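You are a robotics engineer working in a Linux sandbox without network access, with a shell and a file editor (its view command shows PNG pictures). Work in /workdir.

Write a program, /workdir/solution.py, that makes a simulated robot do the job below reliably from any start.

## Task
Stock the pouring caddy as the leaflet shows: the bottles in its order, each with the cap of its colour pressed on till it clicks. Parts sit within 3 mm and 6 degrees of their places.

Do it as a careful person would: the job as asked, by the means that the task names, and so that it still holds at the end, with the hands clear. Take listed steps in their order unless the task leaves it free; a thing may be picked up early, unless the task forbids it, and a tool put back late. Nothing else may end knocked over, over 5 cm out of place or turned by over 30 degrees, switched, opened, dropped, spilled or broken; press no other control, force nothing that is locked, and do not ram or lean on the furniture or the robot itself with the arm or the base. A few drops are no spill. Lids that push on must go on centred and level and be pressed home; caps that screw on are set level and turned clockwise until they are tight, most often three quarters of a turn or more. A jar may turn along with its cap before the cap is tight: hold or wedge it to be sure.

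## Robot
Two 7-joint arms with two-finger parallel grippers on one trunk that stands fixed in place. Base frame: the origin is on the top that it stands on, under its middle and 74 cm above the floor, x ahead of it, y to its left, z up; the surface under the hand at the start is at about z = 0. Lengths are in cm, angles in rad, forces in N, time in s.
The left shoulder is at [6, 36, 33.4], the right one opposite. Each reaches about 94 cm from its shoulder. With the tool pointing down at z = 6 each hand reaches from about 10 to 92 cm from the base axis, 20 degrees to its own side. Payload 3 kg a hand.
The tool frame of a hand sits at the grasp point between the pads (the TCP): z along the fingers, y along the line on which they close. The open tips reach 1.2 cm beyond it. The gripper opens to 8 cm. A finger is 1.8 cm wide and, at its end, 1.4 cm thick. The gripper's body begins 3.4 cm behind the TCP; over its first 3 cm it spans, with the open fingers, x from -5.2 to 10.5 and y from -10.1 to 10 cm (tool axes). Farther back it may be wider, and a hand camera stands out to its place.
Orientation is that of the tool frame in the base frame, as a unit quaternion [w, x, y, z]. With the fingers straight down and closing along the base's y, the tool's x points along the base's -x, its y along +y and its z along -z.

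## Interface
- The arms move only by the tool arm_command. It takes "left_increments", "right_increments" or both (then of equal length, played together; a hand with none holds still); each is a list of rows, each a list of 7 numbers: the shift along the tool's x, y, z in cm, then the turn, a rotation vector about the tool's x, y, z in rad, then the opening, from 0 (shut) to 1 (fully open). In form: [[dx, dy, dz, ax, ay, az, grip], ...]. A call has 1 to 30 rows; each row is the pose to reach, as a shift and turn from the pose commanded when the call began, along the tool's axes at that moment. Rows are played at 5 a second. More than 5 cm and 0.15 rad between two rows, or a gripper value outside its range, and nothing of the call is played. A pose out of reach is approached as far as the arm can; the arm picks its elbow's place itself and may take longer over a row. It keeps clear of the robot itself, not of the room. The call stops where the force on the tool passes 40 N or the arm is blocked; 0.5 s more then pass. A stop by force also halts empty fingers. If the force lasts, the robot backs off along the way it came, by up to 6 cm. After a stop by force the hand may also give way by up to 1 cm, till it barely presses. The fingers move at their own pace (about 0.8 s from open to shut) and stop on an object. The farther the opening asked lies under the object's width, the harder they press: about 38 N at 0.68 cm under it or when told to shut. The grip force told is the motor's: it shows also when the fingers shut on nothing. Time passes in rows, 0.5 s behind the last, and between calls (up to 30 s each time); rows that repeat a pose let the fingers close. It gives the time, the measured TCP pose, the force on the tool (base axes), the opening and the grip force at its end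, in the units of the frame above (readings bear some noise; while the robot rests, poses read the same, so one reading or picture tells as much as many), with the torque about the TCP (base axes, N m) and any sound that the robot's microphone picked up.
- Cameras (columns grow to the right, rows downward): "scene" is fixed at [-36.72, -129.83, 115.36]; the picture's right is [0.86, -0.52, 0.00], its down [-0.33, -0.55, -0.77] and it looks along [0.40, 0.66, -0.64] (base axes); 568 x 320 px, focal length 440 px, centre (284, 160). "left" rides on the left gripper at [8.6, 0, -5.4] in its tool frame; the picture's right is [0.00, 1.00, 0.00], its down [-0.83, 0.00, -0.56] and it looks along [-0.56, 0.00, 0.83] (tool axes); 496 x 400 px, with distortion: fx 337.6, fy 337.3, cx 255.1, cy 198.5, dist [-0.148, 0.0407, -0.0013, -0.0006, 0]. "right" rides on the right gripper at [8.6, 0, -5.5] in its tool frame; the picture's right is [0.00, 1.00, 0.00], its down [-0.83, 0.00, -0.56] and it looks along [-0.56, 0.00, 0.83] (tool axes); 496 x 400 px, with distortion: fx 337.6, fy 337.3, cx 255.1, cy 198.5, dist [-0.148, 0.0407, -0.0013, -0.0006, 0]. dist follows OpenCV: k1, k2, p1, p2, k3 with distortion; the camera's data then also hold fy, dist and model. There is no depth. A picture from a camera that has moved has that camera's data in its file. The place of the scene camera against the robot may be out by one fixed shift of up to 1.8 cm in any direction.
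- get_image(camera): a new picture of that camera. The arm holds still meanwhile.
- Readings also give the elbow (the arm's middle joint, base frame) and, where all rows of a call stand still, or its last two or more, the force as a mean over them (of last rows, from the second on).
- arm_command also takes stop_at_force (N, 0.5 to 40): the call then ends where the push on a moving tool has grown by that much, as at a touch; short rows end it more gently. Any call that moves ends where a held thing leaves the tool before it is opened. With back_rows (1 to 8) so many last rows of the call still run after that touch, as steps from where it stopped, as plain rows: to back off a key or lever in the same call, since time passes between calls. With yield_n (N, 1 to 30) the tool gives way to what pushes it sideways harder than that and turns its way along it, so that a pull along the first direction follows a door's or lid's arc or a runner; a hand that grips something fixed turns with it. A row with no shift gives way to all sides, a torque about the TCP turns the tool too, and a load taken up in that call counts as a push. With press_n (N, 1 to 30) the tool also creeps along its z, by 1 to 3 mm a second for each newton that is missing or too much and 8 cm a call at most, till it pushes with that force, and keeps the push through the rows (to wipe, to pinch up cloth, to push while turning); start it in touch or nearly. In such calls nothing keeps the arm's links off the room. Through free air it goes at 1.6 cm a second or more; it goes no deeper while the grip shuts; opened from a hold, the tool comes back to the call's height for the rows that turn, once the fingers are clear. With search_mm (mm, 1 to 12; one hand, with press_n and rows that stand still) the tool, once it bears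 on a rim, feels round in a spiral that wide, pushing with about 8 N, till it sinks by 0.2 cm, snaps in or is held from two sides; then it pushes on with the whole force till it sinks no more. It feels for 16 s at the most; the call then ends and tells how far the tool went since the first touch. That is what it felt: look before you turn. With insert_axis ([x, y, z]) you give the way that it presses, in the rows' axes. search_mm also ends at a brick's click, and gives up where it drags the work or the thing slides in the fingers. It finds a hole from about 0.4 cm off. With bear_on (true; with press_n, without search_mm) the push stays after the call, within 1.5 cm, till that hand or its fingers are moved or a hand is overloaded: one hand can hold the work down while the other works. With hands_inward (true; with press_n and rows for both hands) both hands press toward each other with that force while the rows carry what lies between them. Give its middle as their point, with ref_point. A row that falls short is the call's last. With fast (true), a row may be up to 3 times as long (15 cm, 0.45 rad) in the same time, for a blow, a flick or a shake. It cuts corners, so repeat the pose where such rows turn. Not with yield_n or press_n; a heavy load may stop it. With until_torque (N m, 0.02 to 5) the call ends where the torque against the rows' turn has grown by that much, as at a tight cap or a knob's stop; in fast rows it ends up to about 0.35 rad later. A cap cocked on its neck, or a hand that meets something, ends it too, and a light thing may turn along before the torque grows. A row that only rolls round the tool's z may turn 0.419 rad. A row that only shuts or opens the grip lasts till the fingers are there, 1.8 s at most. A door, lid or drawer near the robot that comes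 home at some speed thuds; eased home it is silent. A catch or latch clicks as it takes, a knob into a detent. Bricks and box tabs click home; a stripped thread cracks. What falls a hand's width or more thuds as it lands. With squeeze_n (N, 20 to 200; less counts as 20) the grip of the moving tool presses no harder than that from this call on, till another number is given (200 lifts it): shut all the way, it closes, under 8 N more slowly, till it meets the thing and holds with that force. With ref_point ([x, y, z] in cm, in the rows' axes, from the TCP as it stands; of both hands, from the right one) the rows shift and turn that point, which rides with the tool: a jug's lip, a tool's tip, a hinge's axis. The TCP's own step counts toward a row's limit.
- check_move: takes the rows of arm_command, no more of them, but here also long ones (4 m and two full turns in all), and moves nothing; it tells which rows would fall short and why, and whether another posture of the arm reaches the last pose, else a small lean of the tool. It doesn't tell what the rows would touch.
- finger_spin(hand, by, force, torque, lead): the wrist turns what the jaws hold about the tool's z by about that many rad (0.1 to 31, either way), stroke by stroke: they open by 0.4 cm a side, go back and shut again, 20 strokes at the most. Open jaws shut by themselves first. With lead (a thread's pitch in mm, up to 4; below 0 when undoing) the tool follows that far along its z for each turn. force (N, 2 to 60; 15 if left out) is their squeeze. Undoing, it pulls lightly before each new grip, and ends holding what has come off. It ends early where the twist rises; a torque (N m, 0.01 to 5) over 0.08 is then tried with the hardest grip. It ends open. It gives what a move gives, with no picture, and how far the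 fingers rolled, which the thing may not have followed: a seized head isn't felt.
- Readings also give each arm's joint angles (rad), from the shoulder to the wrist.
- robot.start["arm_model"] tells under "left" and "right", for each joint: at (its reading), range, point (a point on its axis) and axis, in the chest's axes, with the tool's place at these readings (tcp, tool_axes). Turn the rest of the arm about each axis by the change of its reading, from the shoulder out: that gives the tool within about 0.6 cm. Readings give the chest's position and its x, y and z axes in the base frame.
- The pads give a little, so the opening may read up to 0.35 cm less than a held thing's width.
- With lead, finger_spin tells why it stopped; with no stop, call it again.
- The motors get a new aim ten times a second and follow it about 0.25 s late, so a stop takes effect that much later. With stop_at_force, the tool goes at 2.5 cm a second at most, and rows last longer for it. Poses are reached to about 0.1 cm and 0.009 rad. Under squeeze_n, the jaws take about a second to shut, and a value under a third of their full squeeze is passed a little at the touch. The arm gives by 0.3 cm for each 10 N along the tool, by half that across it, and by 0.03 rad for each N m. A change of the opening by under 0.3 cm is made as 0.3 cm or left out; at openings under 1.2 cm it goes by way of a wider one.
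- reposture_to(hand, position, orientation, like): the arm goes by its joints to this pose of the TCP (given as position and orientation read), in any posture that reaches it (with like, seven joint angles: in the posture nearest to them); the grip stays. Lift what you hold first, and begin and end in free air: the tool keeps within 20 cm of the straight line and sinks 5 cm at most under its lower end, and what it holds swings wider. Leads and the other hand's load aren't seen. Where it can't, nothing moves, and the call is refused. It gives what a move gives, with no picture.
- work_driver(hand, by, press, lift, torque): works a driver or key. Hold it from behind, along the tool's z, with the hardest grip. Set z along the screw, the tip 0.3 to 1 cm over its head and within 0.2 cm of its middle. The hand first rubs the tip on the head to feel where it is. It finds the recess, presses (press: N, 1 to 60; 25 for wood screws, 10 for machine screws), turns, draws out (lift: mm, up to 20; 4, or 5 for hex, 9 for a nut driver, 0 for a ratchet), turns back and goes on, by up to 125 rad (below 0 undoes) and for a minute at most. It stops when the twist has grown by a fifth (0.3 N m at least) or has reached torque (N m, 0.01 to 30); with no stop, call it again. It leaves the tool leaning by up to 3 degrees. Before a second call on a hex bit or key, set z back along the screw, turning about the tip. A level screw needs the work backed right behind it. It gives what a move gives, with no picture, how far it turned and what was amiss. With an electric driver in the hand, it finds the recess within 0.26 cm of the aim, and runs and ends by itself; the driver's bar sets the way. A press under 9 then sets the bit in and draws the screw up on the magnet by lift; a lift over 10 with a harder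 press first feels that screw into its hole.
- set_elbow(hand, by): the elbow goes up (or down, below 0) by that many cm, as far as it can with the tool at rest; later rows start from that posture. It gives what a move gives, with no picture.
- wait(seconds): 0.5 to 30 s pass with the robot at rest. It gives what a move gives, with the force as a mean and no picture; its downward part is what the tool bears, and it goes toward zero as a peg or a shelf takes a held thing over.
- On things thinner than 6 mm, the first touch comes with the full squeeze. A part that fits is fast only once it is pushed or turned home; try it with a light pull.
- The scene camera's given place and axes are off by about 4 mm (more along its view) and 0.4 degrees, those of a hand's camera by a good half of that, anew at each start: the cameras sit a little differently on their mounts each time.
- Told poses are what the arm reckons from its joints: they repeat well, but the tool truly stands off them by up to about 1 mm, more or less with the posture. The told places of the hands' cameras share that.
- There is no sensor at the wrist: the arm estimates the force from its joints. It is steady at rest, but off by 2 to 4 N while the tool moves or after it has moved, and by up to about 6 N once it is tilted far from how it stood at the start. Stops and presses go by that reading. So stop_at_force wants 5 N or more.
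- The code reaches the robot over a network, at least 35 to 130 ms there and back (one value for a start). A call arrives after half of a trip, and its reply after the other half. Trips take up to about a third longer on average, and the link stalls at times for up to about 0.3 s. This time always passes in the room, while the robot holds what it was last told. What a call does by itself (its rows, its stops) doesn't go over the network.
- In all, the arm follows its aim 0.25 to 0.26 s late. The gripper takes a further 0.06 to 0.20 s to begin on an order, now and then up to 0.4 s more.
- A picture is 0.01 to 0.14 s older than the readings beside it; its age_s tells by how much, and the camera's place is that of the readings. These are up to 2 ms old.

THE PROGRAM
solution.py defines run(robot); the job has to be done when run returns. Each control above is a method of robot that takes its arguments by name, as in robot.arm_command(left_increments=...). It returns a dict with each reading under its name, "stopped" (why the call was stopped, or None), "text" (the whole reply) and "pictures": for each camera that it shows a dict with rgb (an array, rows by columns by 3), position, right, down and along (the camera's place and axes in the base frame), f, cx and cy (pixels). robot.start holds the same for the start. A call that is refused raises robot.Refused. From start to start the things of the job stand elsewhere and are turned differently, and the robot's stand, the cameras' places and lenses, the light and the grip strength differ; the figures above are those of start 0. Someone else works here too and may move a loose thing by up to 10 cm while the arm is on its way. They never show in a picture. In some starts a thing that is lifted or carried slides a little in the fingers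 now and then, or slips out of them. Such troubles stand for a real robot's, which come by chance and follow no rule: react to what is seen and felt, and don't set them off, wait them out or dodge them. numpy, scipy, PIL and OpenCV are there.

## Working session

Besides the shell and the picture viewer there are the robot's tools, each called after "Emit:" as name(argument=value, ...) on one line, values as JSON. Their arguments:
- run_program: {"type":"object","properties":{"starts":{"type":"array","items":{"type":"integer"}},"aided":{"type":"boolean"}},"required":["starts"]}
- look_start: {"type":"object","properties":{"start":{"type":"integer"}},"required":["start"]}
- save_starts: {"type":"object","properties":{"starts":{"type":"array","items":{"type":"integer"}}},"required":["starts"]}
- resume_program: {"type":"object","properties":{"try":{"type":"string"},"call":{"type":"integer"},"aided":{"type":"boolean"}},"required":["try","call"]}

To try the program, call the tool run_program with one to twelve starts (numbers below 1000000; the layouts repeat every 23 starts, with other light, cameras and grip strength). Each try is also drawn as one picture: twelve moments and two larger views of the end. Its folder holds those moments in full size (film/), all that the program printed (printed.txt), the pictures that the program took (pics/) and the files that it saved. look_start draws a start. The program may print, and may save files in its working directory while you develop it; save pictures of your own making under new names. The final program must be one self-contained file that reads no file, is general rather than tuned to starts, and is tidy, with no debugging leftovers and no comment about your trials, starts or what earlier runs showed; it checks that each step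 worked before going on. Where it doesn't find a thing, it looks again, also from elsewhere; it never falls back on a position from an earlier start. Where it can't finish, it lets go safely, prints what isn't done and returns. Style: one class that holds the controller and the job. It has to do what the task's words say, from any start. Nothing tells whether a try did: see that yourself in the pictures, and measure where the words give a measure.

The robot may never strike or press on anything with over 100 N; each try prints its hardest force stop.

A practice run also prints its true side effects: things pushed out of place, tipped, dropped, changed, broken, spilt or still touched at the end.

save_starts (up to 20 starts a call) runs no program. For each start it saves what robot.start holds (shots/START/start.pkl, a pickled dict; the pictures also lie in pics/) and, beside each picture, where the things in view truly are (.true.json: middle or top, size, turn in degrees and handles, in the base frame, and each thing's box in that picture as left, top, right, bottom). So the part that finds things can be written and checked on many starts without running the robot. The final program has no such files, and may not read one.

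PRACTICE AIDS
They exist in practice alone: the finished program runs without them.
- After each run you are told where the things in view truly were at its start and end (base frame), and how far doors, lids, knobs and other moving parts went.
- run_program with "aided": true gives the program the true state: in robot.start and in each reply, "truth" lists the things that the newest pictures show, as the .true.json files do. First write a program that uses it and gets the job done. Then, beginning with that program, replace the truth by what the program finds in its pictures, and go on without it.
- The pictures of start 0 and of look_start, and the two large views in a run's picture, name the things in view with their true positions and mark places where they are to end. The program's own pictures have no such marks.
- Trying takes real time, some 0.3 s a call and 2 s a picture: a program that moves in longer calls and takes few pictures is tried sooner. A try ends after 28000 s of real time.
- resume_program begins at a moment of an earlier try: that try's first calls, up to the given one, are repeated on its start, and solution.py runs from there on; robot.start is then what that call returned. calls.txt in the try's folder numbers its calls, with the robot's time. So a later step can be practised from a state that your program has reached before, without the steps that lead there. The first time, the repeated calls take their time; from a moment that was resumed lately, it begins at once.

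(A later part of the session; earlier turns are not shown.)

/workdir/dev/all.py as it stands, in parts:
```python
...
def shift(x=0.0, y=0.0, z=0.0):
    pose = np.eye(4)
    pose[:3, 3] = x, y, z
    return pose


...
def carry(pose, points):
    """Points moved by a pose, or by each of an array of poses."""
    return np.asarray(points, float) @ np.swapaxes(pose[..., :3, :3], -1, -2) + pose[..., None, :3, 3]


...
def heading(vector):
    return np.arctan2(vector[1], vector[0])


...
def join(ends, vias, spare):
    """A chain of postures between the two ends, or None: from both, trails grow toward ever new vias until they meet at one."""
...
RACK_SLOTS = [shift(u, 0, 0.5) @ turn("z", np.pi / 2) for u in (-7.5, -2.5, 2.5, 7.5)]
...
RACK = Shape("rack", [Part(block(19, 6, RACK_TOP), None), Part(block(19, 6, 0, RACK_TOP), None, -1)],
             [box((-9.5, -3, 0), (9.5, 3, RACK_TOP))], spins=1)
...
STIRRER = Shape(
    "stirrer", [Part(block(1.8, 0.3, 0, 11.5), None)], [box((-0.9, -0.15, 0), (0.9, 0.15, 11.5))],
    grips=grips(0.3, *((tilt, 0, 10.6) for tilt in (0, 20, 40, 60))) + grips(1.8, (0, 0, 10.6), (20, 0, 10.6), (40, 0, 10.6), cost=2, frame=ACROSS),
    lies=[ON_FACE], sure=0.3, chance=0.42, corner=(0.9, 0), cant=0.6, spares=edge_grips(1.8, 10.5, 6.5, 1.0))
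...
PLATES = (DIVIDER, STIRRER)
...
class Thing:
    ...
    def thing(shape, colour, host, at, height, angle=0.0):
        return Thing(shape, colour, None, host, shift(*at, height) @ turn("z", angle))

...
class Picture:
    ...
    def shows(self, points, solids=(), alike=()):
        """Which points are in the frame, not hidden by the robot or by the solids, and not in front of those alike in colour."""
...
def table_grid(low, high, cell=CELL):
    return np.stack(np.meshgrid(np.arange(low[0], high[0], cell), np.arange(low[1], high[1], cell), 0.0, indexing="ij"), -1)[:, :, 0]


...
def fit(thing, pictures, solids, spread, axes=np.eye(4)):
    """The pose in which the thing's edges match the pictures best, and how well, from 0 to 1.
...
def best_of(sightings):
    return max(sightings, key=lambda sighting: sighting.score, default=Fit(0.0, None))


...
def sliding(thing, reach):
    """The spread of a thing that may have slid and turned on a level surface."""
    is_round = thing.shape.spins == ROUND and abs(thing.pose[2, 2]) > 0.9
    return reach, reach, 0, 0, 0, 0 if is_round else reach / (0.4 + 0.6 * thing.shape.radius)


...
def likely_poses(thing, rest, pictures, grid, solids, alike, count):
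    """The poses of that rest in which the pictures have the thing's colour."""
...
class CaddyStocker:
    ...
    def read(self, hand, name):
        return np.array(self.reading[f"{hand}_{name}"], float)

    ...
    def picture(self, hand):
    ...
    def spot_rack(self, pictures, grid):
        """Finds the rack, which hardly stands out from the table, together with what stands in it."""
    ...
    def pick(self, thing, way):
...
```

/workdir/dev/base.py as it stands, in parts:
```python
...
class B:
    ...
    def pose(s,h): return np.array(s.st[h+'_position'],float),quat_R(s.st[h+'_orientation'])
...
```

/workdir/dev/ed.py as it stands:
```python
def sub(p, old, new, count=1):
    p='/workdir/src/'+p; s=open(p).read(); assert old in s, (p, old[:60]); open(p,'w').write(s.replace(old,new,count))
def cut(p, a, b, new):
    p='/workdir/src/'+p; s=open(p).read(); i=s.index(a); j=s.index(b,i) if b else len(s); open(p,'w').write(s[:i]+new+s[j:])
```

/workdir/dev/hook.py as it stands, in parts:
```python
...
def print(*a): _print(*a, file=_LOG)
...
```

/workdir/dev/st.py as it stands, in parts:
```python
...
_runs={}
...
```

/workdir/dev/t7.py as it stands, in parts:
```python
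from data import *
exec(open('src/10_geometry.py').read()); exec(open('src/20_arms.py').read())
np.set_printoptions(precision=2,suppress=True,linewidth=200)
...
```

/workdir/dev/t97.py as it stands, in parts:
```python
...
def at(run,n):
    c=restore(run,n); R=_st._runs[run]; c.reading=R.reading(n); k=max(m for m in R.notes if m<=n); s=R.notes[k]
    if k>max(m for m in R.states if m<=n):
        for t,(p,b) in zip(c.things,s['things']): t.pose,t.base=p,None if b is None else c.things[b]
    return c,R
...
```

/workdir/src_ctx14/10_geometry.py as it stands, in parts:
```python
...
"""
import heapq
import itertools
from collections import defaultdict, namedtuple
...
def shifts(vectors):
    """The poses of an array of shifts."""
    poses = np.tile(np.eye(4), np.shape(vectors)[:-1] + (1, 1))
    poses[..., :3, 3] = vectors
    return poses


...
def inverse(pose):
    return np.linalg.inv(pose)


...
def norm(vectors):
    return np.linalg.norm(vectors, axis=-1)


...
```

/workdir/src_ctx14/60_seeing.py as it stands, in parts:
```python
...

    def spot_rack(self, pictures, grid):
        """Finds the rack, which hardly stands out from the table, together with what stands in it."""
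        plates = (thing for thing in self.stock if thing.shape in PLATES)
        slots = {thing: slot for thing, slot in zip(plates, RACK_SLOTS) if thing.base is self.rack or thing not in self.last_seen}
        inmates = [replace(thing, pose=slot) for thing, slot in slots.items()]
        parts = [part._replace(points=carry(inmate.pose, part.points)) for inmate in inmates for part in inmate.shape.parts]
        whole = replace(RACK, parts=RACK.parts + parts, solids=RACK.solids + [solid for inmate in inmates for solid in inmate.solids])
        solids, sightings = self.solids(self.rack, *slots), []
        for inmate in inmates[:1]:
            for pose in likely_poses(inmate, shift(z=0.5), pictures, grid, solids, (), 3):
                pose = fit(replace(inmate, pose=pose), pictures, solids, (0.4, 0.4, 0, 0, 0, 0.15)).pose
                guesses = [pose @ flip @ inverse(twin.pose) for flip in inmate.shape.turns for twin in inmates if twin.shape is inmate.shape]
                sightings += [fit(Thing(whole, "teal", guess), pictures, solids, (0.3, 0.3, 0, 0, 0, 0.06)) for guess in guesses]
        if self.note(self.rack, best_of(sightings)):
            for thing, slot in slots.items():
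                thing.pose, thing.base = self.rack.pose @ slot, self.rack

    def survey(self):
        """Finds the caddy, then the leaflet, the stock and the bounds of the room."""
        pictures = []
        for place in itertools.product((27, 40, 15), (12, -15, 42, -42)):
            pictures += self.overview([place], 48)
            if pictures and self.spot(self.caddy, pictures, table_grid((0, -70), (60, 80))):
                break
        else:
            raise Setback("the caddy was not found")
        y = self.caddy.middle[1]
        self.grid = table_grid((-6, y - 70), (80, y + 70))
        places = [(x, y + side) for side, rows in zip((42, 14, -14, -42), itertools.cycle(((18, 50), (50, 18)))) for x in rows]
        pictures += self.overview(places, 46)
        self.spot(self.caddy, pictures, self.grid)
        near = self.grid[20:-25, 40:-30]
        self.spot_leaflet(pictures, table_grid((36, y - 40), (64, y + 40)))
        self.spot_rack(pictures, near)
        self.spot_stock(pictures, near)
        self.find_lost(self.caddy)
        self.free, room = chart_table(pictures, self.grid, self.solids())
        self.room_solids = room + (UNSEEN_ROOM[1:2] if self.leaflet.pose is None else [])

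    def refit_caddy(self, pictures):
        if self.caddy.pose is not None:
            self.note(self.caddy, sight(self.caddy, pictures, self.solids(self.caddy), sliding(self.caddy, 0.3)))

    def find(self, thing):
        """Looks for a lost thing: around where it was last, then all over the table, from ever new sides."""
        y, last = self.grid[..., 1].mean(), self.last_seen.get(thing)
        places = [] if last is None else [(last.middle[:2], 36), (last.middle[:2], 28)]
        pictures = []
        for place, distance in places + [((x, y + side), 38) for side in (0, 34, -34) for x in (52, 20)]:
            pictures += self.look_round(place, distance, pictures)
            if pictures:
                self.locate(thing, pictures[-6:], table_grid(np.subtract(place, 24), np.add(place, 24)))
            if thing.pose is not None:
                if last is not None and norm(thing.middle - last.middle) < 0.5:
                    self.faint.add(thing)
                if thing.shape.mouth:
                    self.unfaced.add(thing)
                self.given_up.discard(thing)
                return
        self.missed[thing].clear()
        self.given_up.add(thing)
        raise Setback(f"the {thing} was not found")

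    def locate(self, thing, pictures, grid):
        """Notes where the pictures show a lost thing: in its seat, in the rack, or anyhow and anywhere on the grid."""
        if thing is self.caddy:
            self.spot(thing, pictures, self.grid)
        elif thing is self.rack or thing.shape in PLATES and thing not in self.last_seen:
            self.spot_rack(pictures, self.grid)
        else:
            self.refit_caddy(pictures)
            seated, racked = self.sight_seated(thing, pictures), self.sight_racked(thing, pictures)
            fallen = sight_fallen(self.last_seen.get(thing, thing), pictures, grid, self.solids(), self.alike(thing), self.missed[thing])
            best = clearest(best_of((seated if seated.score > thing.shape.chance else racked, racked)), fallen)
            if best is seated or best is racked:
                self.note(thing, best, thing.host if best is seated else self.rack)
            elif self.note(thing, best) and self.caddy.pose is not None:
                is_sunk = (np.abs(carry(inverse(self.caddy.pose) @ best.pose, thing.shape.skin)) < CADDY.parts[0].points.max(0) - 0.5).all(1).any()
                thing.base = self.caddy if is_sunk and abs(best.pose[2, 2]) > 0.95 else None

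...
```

```bash
cd /workdir; cat src/40_vision.py; cat dev/t97.py | head -30; sed -n 20,45p dev/v.py | cut -c1-240
```

```text
# ------------------------------------------------------------------------------------ vision

# A tone is (log red/green, log blue/green, log brightness), taken against the table's own tone.
WOOD = np.array([0.17, -0.29, 5.1])
# Glossy things mirror the table, so each colour lies on a ray from it: the ray's end, where on it
# the colour sets in, and its range of brightness.
COLOURS = {
    "green": ((-0.43, -0.20), 0.35, (-2, 2)), "red": ((0.78, 0.18), 0.30, (-2, 2)),
    "yellow": ((-0.03, -0.75), 0.35, (-0.9, 2)), "purple": ((0.08, 0.82), 0.45, (-2, 2)),
    "orange": ((0.12, -0.30), 0.45, (-0.9, 2)), "blue": ((-0.52, 0.58), 0.55, (-2, 2)),
    "pink": ((0.36, 0.52), 0.45, (-2, 2)), "sky": ((-0.38, 0.43), 0.68, (-2, 2)),
    "teal": ((-0.64, 0.21), 0.40, (-2, 2)), "white": ((-0.15, 0.24), 0.55, (-0.6, 2)),
    "black": ((-0.14, 0.30), 0.55, (-3, -0.5)), "brown": ((0.02, 0.17), 0.40, (-3, -0.2))}
MUTED = ("white", "black", "brown")
# Woods lie in a patch round a tone instead.
WOODS = {"wood": ((0, 0), 0.12, -0.9), "birch": ((0.04, -0.02), 0.16, -1.2)}
CELL = 0.4  # Side of a cell in maps of the table.
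CLEAR_AHEAD, CLEAR_ASIDE = 49, 102  # Where nothing has been seen, furniture is assumed from this far on.
TRUST = 0.35  # What edges count without the colour, for a thing that is expected there.
Fit = namedtuple("Fit", "score pose")


def tones_of(rgb):
    logs = np.log(rgb + 10)
    return np.stack([logs[..., 0] - logs[..., 1], logs[..., 2] - logs[..., 1], logs.mean(-1)], axis=-1)


def ramp(values, middle, width):
    return np.clip((values - middle) / width + 0.5, 0, 1)


def likeness(tones, colour):
    """How much tones are like a colour, from 0 to 1."""
    if colour in WOODS:
        middle, width, darkest = WOODS[colour]
        return ramp(-norm(tones[..., :2] - middle), -width, 0.06) * ramp(tones[..., 2], darkest, 0.3)
    end, onset, (darkest, lightest) = COLOURS[colour]
    length = np.hypot(*end)
    along = (tones[..., 0] * end[0] + tones[..., 1] * end[1]) / length
    aside = (tones[..., 0] * end[1] - tones[..., 1] * end[0]) / length
    like = ramp(along / length, onset, 0.25) * ramp(0.06 + 0.17 * along - np.abs(aside), 0, 0.08)
    if colour in MUTED:
        like *= ramp(-along, -length - 0.14, 0.08)
    if colour == "black":
        like = np.maximum(like, ramp(-tones[..., 2], 1.25, 0.2) * ramp(-norm(tones[..., :2] - np.multiply(end, 0.45)), -0.16, 0.08))
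    return like * ramp(tones[..., 2], darkest, 0.2) * ramp(-tones[..., 2], -lightest, 0.2)


def sample(image, pixels):
    flat = pixels.reshape(-1, 2).astype(np.float32)
    rows = np.resize(flat, (len(flat) // 512 + 1, 512, 2))
    values = cv2.remap(image, rows, None, cv2.INTER_LINEAR, borderMode=cv2.BORDER_REPLICATE)
    return values.reshape(-1, *image.shape[2:])[:len(flat)].reshape(pixels.shape[:-1] + image.shape[2:])


@dataclass(eq=False)
class Picture:
    """A hand camera's picture, with the tool's pose and the parts of the robot that may hide things."""
    data: dict
    hand: str
    tool: np.ndarray
    mount: np.ndarray
    robot: list
    wood: np.ndarray = field(default_factory=WOOD.copy)

    @property
    def eye(self):
        return (self.tool @ self.mount)[:3, 3]

    @cached_property
    def rgb(self):
        return cv2.GaussianBlur(np.asarray(self.data["rgb"], np.float32), (0, 0), 0.6)

    def project(self, points):
        x, y, depth = carry(inverse(self.tool @ self.mount), points).T
        x, y = (np.clip(value / np.maximum(depth, 1e-3), -3, 3) for value in (x, y))
        k1, k2, p1, p2, k3 = self.data["dist"]
        r2 = x * x + y * y
        gain = 1 + r2 * (k1 + r2 * (k2 + r2 * k3)) + 2 * (p1 * y + p2 * x)
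        return np.c_[(x * gain + p2 * r2) * self.data["f"] + self.data["cx"], (y * gain + p1 * r2) * self.data["fy"] + self.data["cy"]]

    def shows(self, points, solids=(), alike=()):
        """Which points are in the frame, not hidden by the robot or by the solids, and not in front of those alike in colour."""
        pixels = self.project(points)
        shown = ((pixels > 3) & (pixels < np.array(np.shape(self.data["rgb"])[1::-1]) - 4)).all(1)
        for hiders, grow, beyond in ((self.robot, 0.15, 0), (solids, -0.07, 0), (alike, 0.1, 1)):
            if len(hiders) and shown.any():
                shown[shown] = ~Solids(hiders).hide(self.eye, points[shown] + beyond * (points[shown] - self.eye), grow)
        return shown

    def tones(self, points):
        return tones_of(sample(self.rgb, self.project(points))) - self.wood

    def balance(self, solids):
        """Measures the table's tone in this picture's light."""
        points = table_grid((0, self.eye[1] - 40), (46, self.eye[1] + 40), 1.0).reshape(-1, 3)
        tones = self.tones(points[self.shows(points, solids)]) + self.wood
        for width in (0.16, 0.12, 0.08):
            near = tones[norm(tones[:, :2] - self.wood[:2]) < width]
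            if len(near) > 60:
                self.wood = np.median(near[near[:, 2] > np.percentile(near[:, 2], 80) - 0.35], axis=0)


def disc(size):
    return cv2.getStructuringElement(cv2.MORPH_ELLIPSE, (size, size))


def table_grid(low, high, cell=CELL):
    return np.stack(np.meshgrid(np.arange(low[0], high[0], cell), np.arange(low[1], high[1], cell), 0.0, indexing="ij"), -1)[:, :, 0]


def outline(picture, thing, solids):
    """Where the thing's edges should be seen: points, their outward normals in the picture, their parts."""
    eye = carry(inverse(thing.pose), [picture.eye])[0]
    pieces = []
    for index, part in enumerate(thing.shape.parts):
        ahead = unit(np.clip(eye, part.points.min(0), part.points.max(0)) - eye)
        right = unit(np.cross(ahead, (0.31, 0.53, 0.79)))
        rays = (part.points - eye) @ np.c_[right, np.cross(ahead, right), ahead]
        hull = cv2.convexHull(np.float32(1000 * rays[:, :2] / rays[:, 2:]), returnPoints=False).ravel()
        corners = part.points[np.r_[hull, hull[0]]]
        sides = np.diff(corners, axis=0)
        run = np.r_[0, np.cumsum(norm(np.cross(sides, unit(corners[:-1] + sides / 2 - eye))))]
        step = max(3 * norm(part.points.mean(0) - eye) / picture.data["f"], run[-1] / 130)
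        places = np.interp(np.arange(step / 2, run[-1], step), run, np.arange(len(run)))
        side = places.astype(int)
        pieces.append((corners[side] + sides[side] * (places - side)[:, None], unit(sides[side]), np.full(len(side), index)))
    points, tangents, parts = (np.concatenate(column) for column in zip(*pieces))
    points, tangents = carry(thing.pose, points), tangents @ thing.pose[:3, :3].T
    shown = picture.shows(points, list(solids) + thing.solids)
    points, tangents = points[shown], tangents[shown]
    along = unit(picture.project(points + 0.01 * tangents) - picture.project(points))
    return points, np.c_[along[:, 1], -along[:, 0]], parts[shown]


def edge_profiles(picture, thing, points, normals, parts, span):
    """Along each normal, pixel by pixel: how much the picture has the wanted edge, and its exact offset."""
    offsets = np.arange(-span - 5, span + 6)
    pixels = picture.project(points)[:, None] + offsets[:, None] * normals[:, None]
    sideways = np.c_[-normals[:, 1], normals[:, 0]][:, None]
    rgb = sum(sample(picture.rgb, pixels + step * sideways) for step in (-1.3, 0, 1.3)) / 3
    change = np.gradient(rgb, axis=1)
    slope = norm(change)
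    before, here, after = slope[:, 4:-6], slope[:, 5:-5], slope[:, 6:-4]
    strength = here / (rgb[:, 5:-5].mean(-1) + 40)
    scores = strength ** 2 / (strength ** 2 + 0.04 ** 2) * (0.8 + 0.2 * np.tanh(strength / 0.2)) * (here >= before) * (here > after)
    for index, part in enumerate(thing.shape.parts):
        own = parts == index
        if part.light:
            scores[own] *= np.where(change[own, 5:-5].sum(-1) * part.light < 0, 1, 0.2)
        if part.colour:
            like = likeness(tones_of(rgb[own]) - picture.wood, thing.colour if part.colour == "own" else part.colour)
            inside, outside = np.maximum(like[:, 1:-9], like[:, 3:-7]), like[:, 8:-2]
            scores[own] *= (0.3 + 0.7 * inside) * (1 - 0.7 * outside)
    return scores, offsets[5:-5] + 0.5 * (before - after) / np.minimum(before - 2 * here + after, -1e-6)


def fit(thing, pictures, solids, spread, axes=np.eye(4)):
    """The pose in which the thing's edges match the pictures best, and how well, from 0 to 1.

    spread tells how far the present pose may be off: shifts along and turns about the axes,
    which pass through the thing's middle unless they are given with an origin of their own.
    """
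    pivot = axes if axes[:3, 3].any() else shift(*thing.middle) @ axes
    spread, start, moved = np.array(spread, float), thing.pose, np.zeros(6)
    for first in (True, False, False):
        thing = replace(thing, pose=pivot @ motion(moved * spread) @ inverse(pivot) @ start)
        nudges = [pivot @ motion(step) @ inverse(pivot) for step in 1e-3 * np.diag(spread)]
        seen = [(picture, *outline(picture, thing, solids)) for picture in pictures if picture.shows(thing.probes).any()]
        seen = [view for view in seen if len(view[1]) > 10]
        if not seen:
            return Fit(0.0, start)
        jacobian = np.vstack([np.transpose([((picture.project(carry(nudge, points)) - picture.project(points)) * normals).sum(1) * 1e3
                                            for nudge in nudges]) for picture, points, normals, _ in seen])
        span = int(np.clip(2.5 * norm(jacobian).max(), 5, 40)) if first else 5
        scores, offsets = (np.vstack(column) for column in zip(*(edge_profiles(view[0], thing, *view[1:], span) for view in seen)))
        rows, step = np.arange(len(scores)), np.zeros(6)
        if first:
            guesses = np.random.default_rng(0).normal(size=(1200, 6)) * np.linspace(0, 1.5, 1200)[:, None] * (spread > 0)
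            blurred = ndimage.grey_dilation(scores, structure=-0.9 / (1 + span / 4) * np.abs(np.arange(-span // 3, span // 3 + 1))[None])
            columns = np.clip(np.rint(guesses @ jacobian.T).astype(int) + span, 0, 2 * span)
            step = guesses[np.argmax(blurred[rows, columns].mean(1) - 0.004 * norm(guesses) ** 2)]
        for width in (2.5, 2.0, 1.5, 1.2, 1.0):
            pull = scores * np.exp(-0.5 * ((offsets - (jacobian @ step)[:, None]) / width) ** 2)
            weights, targets = pull.max(1), offsets[rows, pull.argmax(1)]
            weighted = jacobian.T * weights / 1.5 ** 2
            step = np.linalg.solve(weighted @ jacobian + np.eye(6), weighted @ targets - moved)
        moved = moved + step
    return Fit(weights.sum() / (len(weights) + 5), pivot @ motion(moved * spread) @ inverse(pivot) @ start)


def sight(thing, pictures, solids, spread, axes=np.eye(4), trust=0.0):
    """Like fit, with a score that also counts how well the thing's colour fills its outline, or else only by the share trust."""
    found = fit(thing, pictures, solids, spread, axes)
    probes = carry(found.pose, thing.shape.probes)
    fill = np.concatenate([likeness(picture.tones(probes), thing.colour)[picture.shows(probes, solids)] for picture in pictures])
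    return found._replace(score=found.score * (trust + (1 - trust) * fill.sum() / (len(fill) + 1)))


def best_of(sightings):
    return max(sightings, key=lambda sighting: sighting.score, default=Fit(0.0, None))


def clearest(expected, *others):
    """The expected sighting, unless another is clearly better."""
    best = best_of(others)
    return best if best.score > 1.25 * expected.score + 0.02 else expected


def sliding(thing, reach):
    """The spread of a thing that may have slid and turned on a level surface."""
    is_round = thing.shape.spins == ROUND and abs(thing.pose[2, 2]) > 0.9
    return reach, reach, 0, 0, 0, 0 if is_round else reach / (0.4 + 0.6 * thing.shape.radius)


def tumbling(thing, reach):
    """The spread of a thing that may have moved in any way, and its axes."""
    roll = 0 if thing.shape.spins == ROUND else reach / (0.4 + 0.6 * norm(thing.shape.points[:, :2]).max())
    swing = reach / (0.4 + 0.6 * thing.shape.radius)
    return (reach, reach, reach * (0.6 + 0.25 * thing.shape.radius), swing, swing, roll), thing.pose @ shift(*thing.shape.middle)


@lru_cache(40)
def colour_mask(picture, colour):
    """How like the colour each pixel is.

    Birch, which has the table's tone, must also stand out as a light strip; a white patch with its surround may be the black canvas's back.
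    """
    tones = np.float32(tones_of(picture.rgb) - picture.wood)
    mask = likeness(tones, colour)
    if colour == "birch":
        mask *= ramp(cv2.morphologyEx(cv2.medianBlur(tones[..., 2], 5), cv2.MORPH_TOPHAT, disc(25)), 0.10, 0.14)
    if colour == "black":
        mask = np.maximum(mask, cv2.dilate(cv2.erode(np.float32(likeness(tones, "white")), disc(11)), disc(31)))
    return np.float32(mask)


def colour_map(pictures, colour, grid, height, solids, alike=(), views=1):
    """How like the colour the pictures show the grid's points, raised to a height: less in too few views, nan in none."""
    points = grid + height * UP
    coarse = points[::2, ::2].reshape(-1, 3)
    total, seen = np.zeros((2, *grid.shape[:2]), np.float32)
    for picture in pictures:
        shown = picture.shows(coarse, solids, alike).reshape(points[::2, ::2].shape[:2])
        shown = shown.repeat(2, 0).repeat(2, 1)[:grid.shape[0], :grid.shape[1]]
        if shown.any():
            total[shown] += sample(colour_mask(picture, colour), picture.project(points[shown]))
            seen += shown
    return total / np.where(seen, np.maximum(seen, views), np.nan)


def best_footprints(votes, grid, corners, angles, count):
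    """The poses on the grid in which a footprint has most votes inside it and fewest around it."""
    size = int(norm(corners[:, :2]).max() / CELL) + 4
    scores = []
    for angle in angles:
        cells = carry(turn("z", angle), corners)[:, 1::-1] / CELL + size
        inside = cv2.fillConvexPoly(np.zeros((2 * size + 1,) * 2, np.float32), cv2.convexHull(np.int32(cells * 16)), 1, shift=4)
        ring = cv2.dilate(inside, np.ones((7, 7))) - cv2.dilate(inside, np.ones((3, 3)))
        scores.append(cv2.filter2D(np.nan_to_num(votes), -1, inside / inside.sum() - ring / ring.sum(), borderType=cv2.BORDER_CONSTANT))
    best, angle = np.max(scores, axis=0), np.take(angles, np.argmax(scores, axis=0))
    peaks = np.argwhere((best == ndimage.maximum_filter(best, 9)) & (best > max(0.08, 0.4 * best.max())))
    return [shift(*grid[i, j]) @ turn("z", angle[i, j]) for i, j in sorted(peaks.tolist(), key=lambda peak: -best[tuple(peak)])[:count]]


def likely_poses(thing, rest, pictures, grid, solids, alike, count):
    """The poses of that rest in which the pictures have the thing's colour."""
    corners = carry(rest, thing.shape.points)
    votes = colour_map(pictures, thing.colour, grid, corners[:, 2].min() + min(np.ptp(corners[:, 2]) / 2, 4), solids, alike)
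    steps = 1 if thing.shape.spins == ROUND and abs(rest[2, 2]) > 0.9 else int(6 + thing.shape.radius)
    flips = around(1 if thing.shape.spins > 1 and rest[2, 2] > 0.9 or thing.shape is CAP else 2)
    return [pose @ turn("z", flip) @ rest for pose in best_footprints(votes, grid, corners, around(steps) / 2, count) for flip in flips]


def misfit(shape, poses, solids):
    """For each pose how far a thing of that shape floats or is sunk; the solids have holes, so sinking into them counts less."""
    points = carry(poses, shape.skin)
    over_table, over_solids = points[..., 2].min(1), Solids(solids).room(points, np.zeros(1))
    return np.max([np.minimum(over_table, over_solids), -over_table, -0.3 * over_solids], axis=0)


def tumbled_poses(thing, pictures, grid, solids, alike):
    """Poses of any kind in which the pictures have the thing's colour: random tries, of which the best of each place breed."""
    shape, rng = thing.shape, np.random.default_rng(0)
    heights = np.arange(0.15, 13, CELL)
    cloud = np.nan_to_num(np.dstack([colour_map(pictures, thing.colour, grid, height, solids, alike, 2.5) for height in heights]))
    origin = grid[0, 0] + heights[0] * UP
    seeds = origin + CELL * np.argwhere(cloud >= 0.6 * ndimage.uniform_filter(cloud, (3, 3, 1)).max())
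    body = np.vstack([part.points for part in shape.parts if part.colour != "white"])
    centre, half = (body.max(0) + body.min(0)) / 2, np.ptp(body, axis=0) / 2
    rim = body[rng.permutation(len(body))[:40]] - centre
    inner, outer = np.vstack([rim * (1 - 0.25 / half.clip(0.3)), shape.probes[:30] - centre]), rim * (1 + 0.6 / half)

    def colour_at(points):
        return ndimage.map_coordinates(cloud, ((carry(poses, points) - origin) / CELL).T, order=1, mode="nearest").mean(0)

    poses = motion(np.c_[seeds[rng.integers(len(seeds), size=12000)], Rotation.random(12000, rng).as_rotvec()])
    for step in (1.0, 0.7, 0.5, 0.3, 0.2, 0):
        costs = 0.5 * colour_at(outer) - colour_at(inner)
        poses, costs = poses[np.argsort(costs)[:2000]], np.sort(costs)[:2000]
        poses = poses[np.argsort(costs + 0.1 * misfit(shape, poses @ shift(*-centre), solids))]
        places = np.c_[poses[:, :3, 3] / (2 + shape.radius), 1.2 * poses[:, :3, 2] * np.sign(poses[:, :1, 2])]
        poses = poses[np.sort(np.unique(np.rint(places), axis=0, return_index=True)[1])[:100]]
        if step:
            nudges = rng.normal(size=(40, 6)) * np.linspace(0, step, 40)[:, None] * np.repeat((1, 1.5 / shape.radius), 3)
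            poses = (poses @ motion(nudges)[:, None]).reshape(-1, 4, 4)
    return [pose @ flip @ shift(*-centre) for pose in poses[:14] for flip in (UPRIGHT, ON_HEAD)]


def laid_down(shape, pose):
    """The nearest pose in which a thing of that shape rests on a level surface."""
    turns = turn("z", around(720)) if shape.spins == ROUND else shape.turns
    ups = (np.array(shape.lies)[:, None] @ turns)[..., 2, :3].reshape(-1, 3) @ pose[:3, :3].T
    best, middle = np.argmax(ups[:, 2]), carry(pose, [shape.middle])[0]
    righting = motion(np.r_[middle, unit(np.cross(ups[best], UP)) * np.arccos(min(ups[best, 2], 1))]) @ shift(*-middle)
    pose = righting @ pose @ inverse(turns[best % len(turns)])
    return shift(z=min(SURFACES - carry(pose, shape.points)[:, 2].min(), key=abs)) @ pose


def apart(shape, pose, other):
    """How far a thing's outline in one pose is from that in the other."""
    return norm(carry(pose, shape.points)[:, None] - carry(other, shape.points)).min(1).max()


def sight_fallen(thing, pictures, grid, solids, alike, doubted):
    """The best sighting of a thing that may have gone from its pose to anywhere on the grid; the doubted poses count less."""
    shape, rng = thing.shape, np.random.default_rng(0)

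    def judge(pose, reach, is_level=False):
        guess = replace(thing, pose=pose)
        score, pose = fit(guess, pictures, solids, *((sliding(guess, reach),) if is_level else tumbling(guess, reach)))
        probes = carry(pose, shape.probes)
        shown = np.array([picture.shows(probes, solids, alike) for picture in pictures])
        fill = np.sum(shown * [sample(colour_mask(picture, thing.colour), picture.project(probes)) for picture in pictures])
        score *= fill / max(shown.sum(), 1.8 * len(probes)) * shown.mean(1).max()
        score *= 0.7 ** sum(apart(shape, pose, other) < 1 for other in doubted)
        return Fit(score / (1 + (misfit(shape, pose[None], solids)[0] / 0.8) ** 2), pose)

    pool = [judge(pose, 0.4) for pose in tumbled_poses(thing, pictures, grid, solids, alike)]
    pool += [judge(pose, 0.6, True) for rest in shape.rests for level in SURFACES
             for pose in likely_poses(thing, shift(z=level) @ rest, pictures, grid, solids, alike, 2)]
    if thing.pose is not None:
        pool += [judge(shift(z=level - carry(thing.pose, shape.points)[:, 2].min()) @ thing.pose, 0.6, True) for level in SURFACES]
    for reach in (0.6, 0.5, 0.4, 0.3, 0.15):
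        leaders = []
        for _, pose in sorted(pool, key=lambda sighting: -sighting.score):
            if len(leaders) < 12 * reach and all(apart(shape, pose, leader) > 1.2 for leader in leaders):
                leaders.append(pose)
        for pose in leaders:
            spread, axes = tumbling(replace(thing, pose=pose), reach)
            nudges = motion(rng.normal(size=(5, 6)) * spread * np.linspace(0, 2, 5)[:, None])
            pool += [judge(laid_down(shape, pose), reach, True)] + [judge(nudged, reach) for nudged in axes @ nudges @ inverse(axes) @ pose]
    score, pose = best_of(pool)
    level = best_of(judge(laid_down(shape, pose), reach, True) for reach in (0.15, 0.4))
    return Fit(score, level.pose if level.score > np.interp(apart(shape, pose, level.pose), (0.5, 2), (0.6, 1)) * score else pose)


def openness(picture, thing, solids):
    """Above 0 if the picture has a mouth where the thing's should be, below if it has a closed face; 0 if it does not show that side."""
    _, rim, inside, shade = thing.shape.mouth
    points = carry(thing.pose, np.vstack([rim, inside]))
    if unit(picture.eye - points.mean(0)) @ unit(points.mean(0) - thing.middle) < 0.35 or picture.shows(points, solids).mean() < 0.9:
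        return 0.0
    brightness = picture.tones(points)[:, 2]
    return np.percentile(brightness[:len(rim)], 30) - (np.median(brightness[len(rim):]) if len(inside) else 0) - shade


def sides(right, left):
    """Solids for what may stand beside the stretch of table that has been seen."""
    return [box((CLEAR_AHEAD, left, 0), (200, 200, 200)), box((-100, max(left + 15, CLEAR_ASIDE), 0), (200, 200, 200)),
            box((CLEAR_AHEAD, -200, 0), (200, right, 200)), box((-100, -200, 0), (200, min(right - 15, -CLEAR_ASIDE), 200))]


def chart_table(pictures, grid, solids):
    """From where the table's wood shows: its free cells, and solids for the walls and for strange things."""
    wood = colour_map(pictures, "wood", grid, 0, [solid._replace(pad=1.5) for solid in solids])
    speck = disc(9)
    low, high = np.percentile(grid[ndimage.binary_opening(wood > 0.5, speck)], (0.05, 99.95), axis=0)
    table = ((grid >= low) & (grid <= high)).all(-1)
    labels, count = ndimage.label(ndimage.binary_opening(table & (wood < 0.5), speck))
    room = [box((high[0], -200, 0), (200, 200, 200)), *sides(low[1], high[1])]
    for label in range(1, count + 1):
        middle, size, degrees = cv2.minAreaRect(np.float32(grid[labels == label][:, :2]))
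        if (labels == label).sum() * CELL ** 2 > 15:
            room.append(Solid(shift(*middle, 3) @ turn("z", np.radians(degrees)), np.array([*size, 6]) / 2, False, 0.7))
    return table & np.isfinite(wood) & (labels == 0), room


"route failures: t97.py"
from st import *
import st as _st
def at(run,n):
    c=restore(run,n); R=_st._runs[run]; c.reading=R.reading(n); k=max(m for m in R.notes if m<=n); s=R.notes[k]
    if k>max(m for m in R.states if m<=n):
        for t,(p,b) in zip(c.things,s['things']): t.pose,t.base=p,None if b is None else c.things[b]
    return c,R
def hold(c,idx,hand,R,n):
    k=min(m for m in R.notes if m>n and R.notes[m]['load']); l=R.notes[k]['load']; c.load=Load(c.things[l[0]],l[1],Grip(*l[2])); c.load.thing.pose=None; c.opening[hand]=0
def explain(c,hand,goal):
    start=c.posture(hand); sp=c.spheres(hand); sc=c.scene(hand,c.posture(OTHER[hand]),0)
    print('start',start,'other',c.posture(OTHER[hand]))
    path=np.linspace(start,goal,13); F=link_frames(hand,path)
    print('outer',outer_room(F,sp,sc[0]).round(1)); print('inner',(2*inner_room(F,sp,sc[1])).round(1)); print('floor',arm_room(hand,path,sp,Solids([floor_at(CRUISE-1.5)])).round(1))
    print('tcp',F[:,8,:3,3].round(0).tolist())
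if __name__=='__main__':
    c,R=at('029_start71',644); explain(c,'left',np.array([0.86,-0.33,-0.37,2.76,-0.13,1.04,0.09]))
    print([ (s.pose[:3,3].round(0),s.half.round(0)) for s in c.room_solids])
    c,R=at('029_start78',924); hold(c,17,'left',R,924); explain(c,'left',np.array([0.51,0.19,-1.47,2.72,-2.69,-0.45,1.31]))
    def picture(s,n):
        c=s.world(n); h=s.log[n-s.first][1]['camera']; d=dict(s.log[n-s.first][2]['pictures'][h]); d['rgb']=cv2.imread(s.files[s.shots.index(n)])[...,::-1].copy()
        T=c.tool(h); arms=arm_solids(OTHER[h],c.posture(OTHER[h]),-3.4)+arm_solids(h,c.posture(h))[:12]
        return Picture(d,h,T,c.mount[h],finger_solids(T,c.read(h,'finger_gap'))+TRUNK+arms,c.wood[h])
    def truth(s,n): return s.log[n-s.first][2].get('truth')
    def pick(s,spec):
        if ':' in spec: a,b=map(int,spec.split(':')); return [n for n in s.shots if a<=n<=b]
        return [min(s.shots,key=lambda n:abs(n-int(k))) for k in spec.split(',')]
if __name__=='__main__':
    R=Run(sys.argv[1]); ims=[]; sc=float(sys.argv[4]); o=dict((a+'=').split('=')[:2] for a in sys.argv[5:])
    for n in R.pick(sys.argv[2]):
        P=R.picture(n); c=R.world(n)
        T=[t for t in c.things if t.pose is not None and t is not c.leaflet]+([c.held()] if c.load and c.load.hand==P.hand else []) if 'draw' in o else []
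        im=cv2.resize(P.data['rgb'],None,fx=sc,fy=sc,interpolation=cv2.INTER_CUBIC if sc>1 else cv2.INTER_AREA)
        for t in T:
            if P.shows(t.probes).any():
                pts=outline(P,t,c.solids(t))[0]
                for u in (P.project(pts)+.5)*sc-.5 if len(pts) else []: cv2.circle(im,tuple(np.int32(u*16)),10,(0,255,0),-1,shift=4)
        im=np.ascontiguousarray(im[::-1,::-1])
        if 'crop' in o: x0,y0,x1,y1=(int(int(v)*sc) for v in o['crop'].split(',')); im=im[y0:y1,x0:x1].copy()
        cv2.putText(im,str(n),(3,14),0,.5,(255,0,0),1); ims.append(im)
    mont(ims,int(sys.argv[3]),'/workdir/pics/m.png',1)
```

```bash
cd /workdir/dev; export OMP_NUM_THREADS=1 OPENBLAS_NUM_THREADS=1; cat > /tmp/a.py <<'E'
from t97 import *
import time
for a,b in ((1054,1062),(1095,1105),(1372,1383),(1384,1395),(1396,1404),(1459,1472),(1473,1483)):
    c,R=at('029_start68',b)
    P=[R.picture(n) for n in R.pick(f'{a}:{b}')]
    t=time.time(); old=c.rack.pose
    orig=c.note
    def note(th,s,base=None): print('   score',round(s.score,2)); return orig(th,s,base)
    c.note=note
    print(b,[(str(x),x.base is c.rack) for x in c.stock if x.shape in PLATES])
    c.spot_rack(P,table_grid(old[:2,3]-24,old[:2,3]+24))
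    print('   ',old[:2,3],'->',c.rack.pose[:2,3],np.degrees(heading(c.rack.pose[:3,0])).round(1),round(time.time()-t,1))
E
PYTHONPATH=.:$PYTHONPATH python3 /tmp/a.py | cut -c1-200 | head -40
```

```text
1062 [('teal divider', True), ('teal divider', True), ('birch stirrer', True), ('birch stirrer', True)]
   score 0.5
    [46.   47.56] -> [44.92 49.22] -66.7 0.5
1105 [('teal divider', False), ('teal divider', True), ('birch stirrer', True), ('birch stirrer', True)]
   score 0.43
    [45.8  47.73] -> [45.13 49.39] -67.6 0.3
1383 [('teal divider', False), ('teal divider', False), ('birch stirrer', False), ('birch stirrer', True)]
   score 0.3
    [45.74 47.78] -> [31.53 52.08] 81.4 0.2
1395 [('teal divider', False), ('teal divider', False), ('birch stirrer', False), ('birch stirrer', True)]
   score 0.24
    [45.74 47.78] -> [32.72 60.53] 25.9 0.2
1404 [('teal divider', False), ('teal divider', False), ('birch stirrer', False), ('birch stirrer', True)]
   score 0.36
    [45.74 47.78] -> [29.06 34.19] -23.9 0.3
1472 [('teal divider', False), ('teal divider', False), ('birch stirrer', False), ('birch stirrer', True)]
   score 0.3
    [46.04 47.74] -> [58.32 59.53] -100.6 0.3
1483 [('teal divider', False), ('teal divider', False), ('birch stirrer', False), ('birch stirrer', True)]
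   score 0.29
    [46.04 47.74] -> [28.29 31.44] 139.1 0.1
```

```bash
cd /workdir/dev; export OMP_NUM_THREADS=1 OPENBLAS_NUM_THREADS=1; cat > /tmp/a.py <<'E'
from t97 import *
import time
def refit(self,pictures,lost):
    plates = [thing for thing in self.stock if thing.shape in PLATES]
    slots = {thing: slot for thing, slot in zip(plates, RACK_SLOTS) if thing.base is self.rack or thing is lost}
    inmates = [replace(thing, pose=slot) for thing, slot in slots.items()]
    parts = [part._replace(points=carry(inmate.pose, part.points)) for inmate in inmates for part in inmate.shape.parts]
    whole = replace(RACK, parts=RACK.parts + parts, solids=RACK.solids + [solid for inmate in inmates for solid in inmate.solids])
    solids=self.solids(self.rack,*slots); out=[]
    for dx,dy in itertools.product((-2,0,2),(-1,0,1)):
        pose=self.rack.pose@shift(dx,dy)
        for reach in (0.7,0.3):
            f=fit(Thing(whole,'teal',pose),pictures,solids,(reach,reach,0,0,0,reach/5)); pose=f.pose
        out.append(f)
    out.sort(key=lambda f:-f.score)
    return [(round(f.score,2),f.pose[:2,3].round(1).tolist(),round(np.degrees(heading(f.pose[:3,0])))) for f in out[:5]]
for a,b in ((1054,1062),(1372,1383),(1384,1395),(1396,1404),(1459,1472),(1473,1483)):
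    c,R=at('029_start68',b)
    P=[R.picture(n) for n in R.pick(f'{a}:{b}')]
    t=time.time(); print(b,refit(c,P,None),round(time.time()-t,1)); print(b,refit(c,P,c.stock[18]))
E
PYTHONPATH=.:$PYTHONPATH python3 /tmp/a.py | sed 's/np.float64//g' | cut -c1-220 | head -40
```

```text
1062 [((0.5), [44.9, 49.2], -67), ((0.5), [44.9, 49.2], -67), ((0.5), [44.9, 49.2], -67), ((0.5), [44.9, 49.2], -67), ((0.5), [44.9, 49.2], -67)] 1.0
1062 [((0.5), [44.9, 49.2], -67), ((0.5), [44.9, 49.2], -67), ((0.5), [44.9, 49.2], -67), ((0.5), [44.9, 49.2], -67), ((0.5), [44.9, 49.2], -67)]
1383 [((0.34), [45.4, 49.5], -69), ((0.34), [45.4, 49.5], -69), ((0.34), [45.4, 49.5], -69), ((0.27), [46.1, 47.9], -68), ((0.27), [46.1, 47.9], -68)] 0.8
1383 [((0.39), [45.4, 49.5], -69), ((0.39), [45.4, 49.5], -69), ((0.39), [45.4, 49.5], -69), ((0.26), [46.1, 47.9], -68), ((0.25), [46.2, 47.9], -68)]
1395 [((0.38), [45.5, 49.4], -69), ((0.38), [45.5, 49.4], -69), ((0.38), [45.5, 49.4], -69), ((0.3), [46.1, 47.9], -69), ((0.3), [46.1, 47.9], -69)] 0.8
1395 [((0.44), [45.5, 49.5], -69), ((0.44), [45.5, 49.5], -69), ((0.44), [45.5, 49.5], -69), ((0.44), [45.5, 49.5], -69), ((0.44), [45.5, 49.5], -69)]
1404 [((0.41), [45.5, 49.4], -69), ((0.41), [45.5, 49.4], -69), ((0.41), [45.5, 49.4], -69), ((0.31), [46.1, 47.8], -69), ((0.31), [46.1, 47.8], -69)] 0.8
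1404 [((0.43), [45.5, 49.4], -69), ((0.43), [45.5, 49.4], -69), ((0.43), [45.5, 49.4], -69), ((0.43), [45.5, 49.4], -69), ((0.43), [45.5, 49.4], -69)]
1472 [((0.43), [45.5, 49.4], -69), ((0.43), [45.5, 49.4], -69), ((0.43), [45.5, 49.4], -69), ((0.37), [46.1, 47.8], -69), ((0.37), [46.1, 47.8], -69)] 0.7
1472 [((0.46), [45.5, 49.4], -69), ((0.46), [45.5, 49.4], -69), ((0.46), [45.5, 49.4], -69), ((0.35), [46.1, 47.8], -69), ((0.35), [46.1, 47.8], -69)]
1483 [((0.38), [45.5, 49.4], -69), ((0.38), [45.5, 49.4], -69), ((0.38), [45.5, 49.4], -69), ((0.31), [46.2, 47.4], -69), ((0.31), [46.2, 47.4], -69)] 0.7
1483 [((0.4), [45.4, 49.5], -69), ((0.4), [45.4, 49.5], -69), ((0.4), [45.4, 49.5], -69), ((0.4), [45.4, 49.5], -69), ((0.29), [46.1, 47.8], -69)]
```

```bash
cd /workdir; cp -r src src_ctx15; cat > /tmp/e.py <<'E'
from ed import *
cut('60_seeing.py','    def spot_rack(self','    def survey(self','''    def full_rack(self):
        """The rack, which alone hardly stands out from the table, and the plates in it as one shape; and the slot of each plate."""
        plates = (thing for thing in self.stock if thing.shape in PLATES)
        slots = {thing: slot for thing, slot in zip(plates, RACK_SLOTS) if thing.base is self.rack or thing not in self.last_seen}
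        parts = [part._replace(points=carry(slot, part.points)) for thing, slot in slots.items() for part in thing.shape.parts]
        solids = [solid for thing, slot in slots.items() for solid in replace(thing, pose=slot).solids]
        return replace(RACK, parts=RACK.parts + parts, solids=RACK.solids + solids), slots

    def spot_rack(self, pictures, grid):
        """Finds the rack, starting from the first plate in it."""
        whole, slots = self.full_rack()
        solids, sightings = self.solids(self.rack, *slots), []
        for plate in list(slots)[:1]:
            for pose in likely_poses(plate, shift(z=0.5), pictures, grid, solids, (), 3):
                pose = fit(replace(plate, pose=pose), pictures, solids, (0.4, 0.4, 0, 0, 0, 0.15)).pose
                guesses = [pose @ flip @ inverse(slots[twin]) for flip in plate.shape.turns for twin in slots if twin.shape is plate.shape]
                sightings += [fit(Thing(whole, "teal", guess), pictures, solids, (0.3, 0.3, 0, 0, 0, 0.06)) for guess in guesses]
        if self.note(self.rack, best_of(sightings)):
            for thing, slot in slots.items():
                thing.pose, thing.base = self.rack.pose @ slot, self.rack

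''')
sub('60_seeing.py','''    def find(self, thing):''','''    def refit_rack(self, pictures):
        """Follows the rack in case it has been pushed, if the pictures show enough of it."""
        if self.rack.pose is not None and sum(picture.shows(self.rack.probes).mean() for picture in pictures) > 2:
            whole, slots = self.full_rack()
            poses = self.rack.pose @ shifts([(x, y, 0) for x in (-2, 0, 2) for y in (-1, 0, 1)])
            for reach in (0.7, 0.3):
                sightings = [fit(Thing(whole, "teal", pose), pictures, self.solids(self.rack, *slots), sliding(self.rack, reach)) for pose in poses]
                poses = [sighting.pose for sighting in sightings]
            self.note(self.rack, best_of(sightings))

    def find(self, thing):''')
sub('60_seeing.py','''            self.refit_caddy(pictures)
            seated, racked''','''            self.refit_caddy(pictures)
            self.refit_rack(pictures)
            seated, racked''')
sub('10_geometry.py','import heapq\n','')
E
cd dev; PYTHONPATH=.:$PYTHONPATH python3 /tmp/e.py; cat lib.py | head -20 | cut -c1-200; cat > t101.py <<'E'
"refit_rack on recorded locate calls"
from t97 import *
import st as _st
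for d in sorted(glob.glob('/workdir/runs/02[6-9]_start*')):
    name=os.path.basename(d); L=open(d+'/log.txt').read()
    ns=[int(m) for m in re.findall(r'\[(\d+)\] locate',L)][:14]
    out=[]
    for n in ns:
        try: c,R=at(name,n)
        except Exception as e: continue
        P=[R.picture(k) for k in [k for k in R.shots if k<=n][-3:]]
        if c.rack.pose is None: continue
        old=c.rack.pose; c.refit_rack(P)
        if c.rack.pose is not old:
            k=''.join('ds'[x.shape is STIRRER] for x in c.stock if x.base is c.rack)
            out.append(f"{n}{k}:{norm((c.rack.pose-old)[:2,3]):.1f}")
    _st._runs.clear()
    if out: print(name,*out,flush=True)
E
sed -i 's/^import st as _st$/import st as _st, re/' t101.py; export OMP_NUM_THREADS=1 OPENBLAS_NUM_THREADS=1; timeout 550 python3 t101.py | cut -c1-220
```

```text
import sys,glob; sys.path.insert(0,'/workdir/dev')
from data import *
exec(compile(''.join(open(_f).read() for _f in sorted(glob.glob('/workdir/src/[0-9]*.py'))),'/workdir/dev/all.py','exec')); open('/workdir/dev/all.py','w').write(''.join(open(_f).read() for _f in sort
np.set_printoptions(precision=2,suppress=True,linewidth=220)
KINDS={'pouring caddy':(CADDY,'brown',0),'split cup':(SPLIT_CUP,'white',90),'cup divider':(DIVIDER,'teal',90),'paint stirrer':(STIRRER,'table',0),'measuring cup':(MEASURING_CUP,'sky',0),'flower strain
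def true_thing(t):
    n=t['name']
    if n.endswith('paint bottle'): sh,c,a=BOTTLE,n.split()[0],0
    elif n.endswith('spout cap'): sh,c,a=CAP,n.split()[0],0
    elif n in KINDS: sh,c,a=KINDS[n]
    else: return None
    return Thing(sh,c,shift(*t['centre'])@turn('z',np.radians(t['yaw']+a))@turn('y',-np.radians(t['tilt']) if t['tilt']>20 else 0)@shift(*-sh.middle))
def true_things(s): return [t for t in map(true_thing,truth(s)) if t]
def tool_of(rd,h):
    T=shift(*rd[h+'_position']); T[:3,:3]=Rotation.from_quat(np.roll(rd[h+'_orientation'],-1)).as_matrix(); return T
def pictures_of(log,mounts=None):
    out=[]
    for i,c,p,rd,_ in pics(log):
        if c=='scene': continue
        T=tool_of(rd,c); o=OTHER[c]
026_start45 399ddss:0.1 419ddss:0.1
027_start49 111ddss:0.0 277ddss:0.2 713ss:0.0 737ss:0.0 769ss:0.0 800ss:0.0 832ss:0.0 998s:0.1 1024s:0.1 1111:0.1
027_start50 146ddss:0.2
027_start52 117ddss:0.2 141ddss:0.1 240ddss:0.0 285ddss:0.1 1251ddss:0.1 1363ss:0.0 1376ss:0.0 1385ss:0.1
027_start58 154ddss:0.1 536ddss:0.1 775dss:0.1 799dss:0.2 868ss:0.1 886ss:0.1
027_start59 73ddss:0.2 128ddss:0.1 191ddss:0.1 672ddss:0.2
027_start60 69ddss:0.1 124ddss:0.1 358ddss:0.2 538ddss:0.1 563ddss:0.1 590ddss:0.3
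027_start64 737ss:0.3 770ss:0.3
027_start65 461ddss:0.1 477ddss:0.1 773ddss:0.1 826ddss:0.2 858ddss:0.1 951ddss:0.1 983ddss:0.1 1072ddss:0.2
027_start66 365ddss:0.3 466ddss:0.1 738ddss:0.1 879ss:0.1 902ss:0.1
027_start67 197ddss:0.1 476ddss:0.0 703ss:0.0 731ss:0.1 764ss:0.1 834ss:0.1 977:0.0 1001:0.2
028_start50 68ddss:0.2 95ddss:0.4
028_start52 89ddss:0.1 119ddss:0.1
028_start64 85ddss:0.1
028_start66 67ddss:0.2 95ddss:0.2
028_start67 100ddss:0.0
029_start68 562ddss:0.1
029_start70 736ss:0.1
029_start71 835s:0.1
029_start75 188ddss:0.0 905dss:0.1 1009ss:0.0
029_start76 79ddss:0.1
029_start78 248ddss:0.1
029_start79 604ddss:0.1
```

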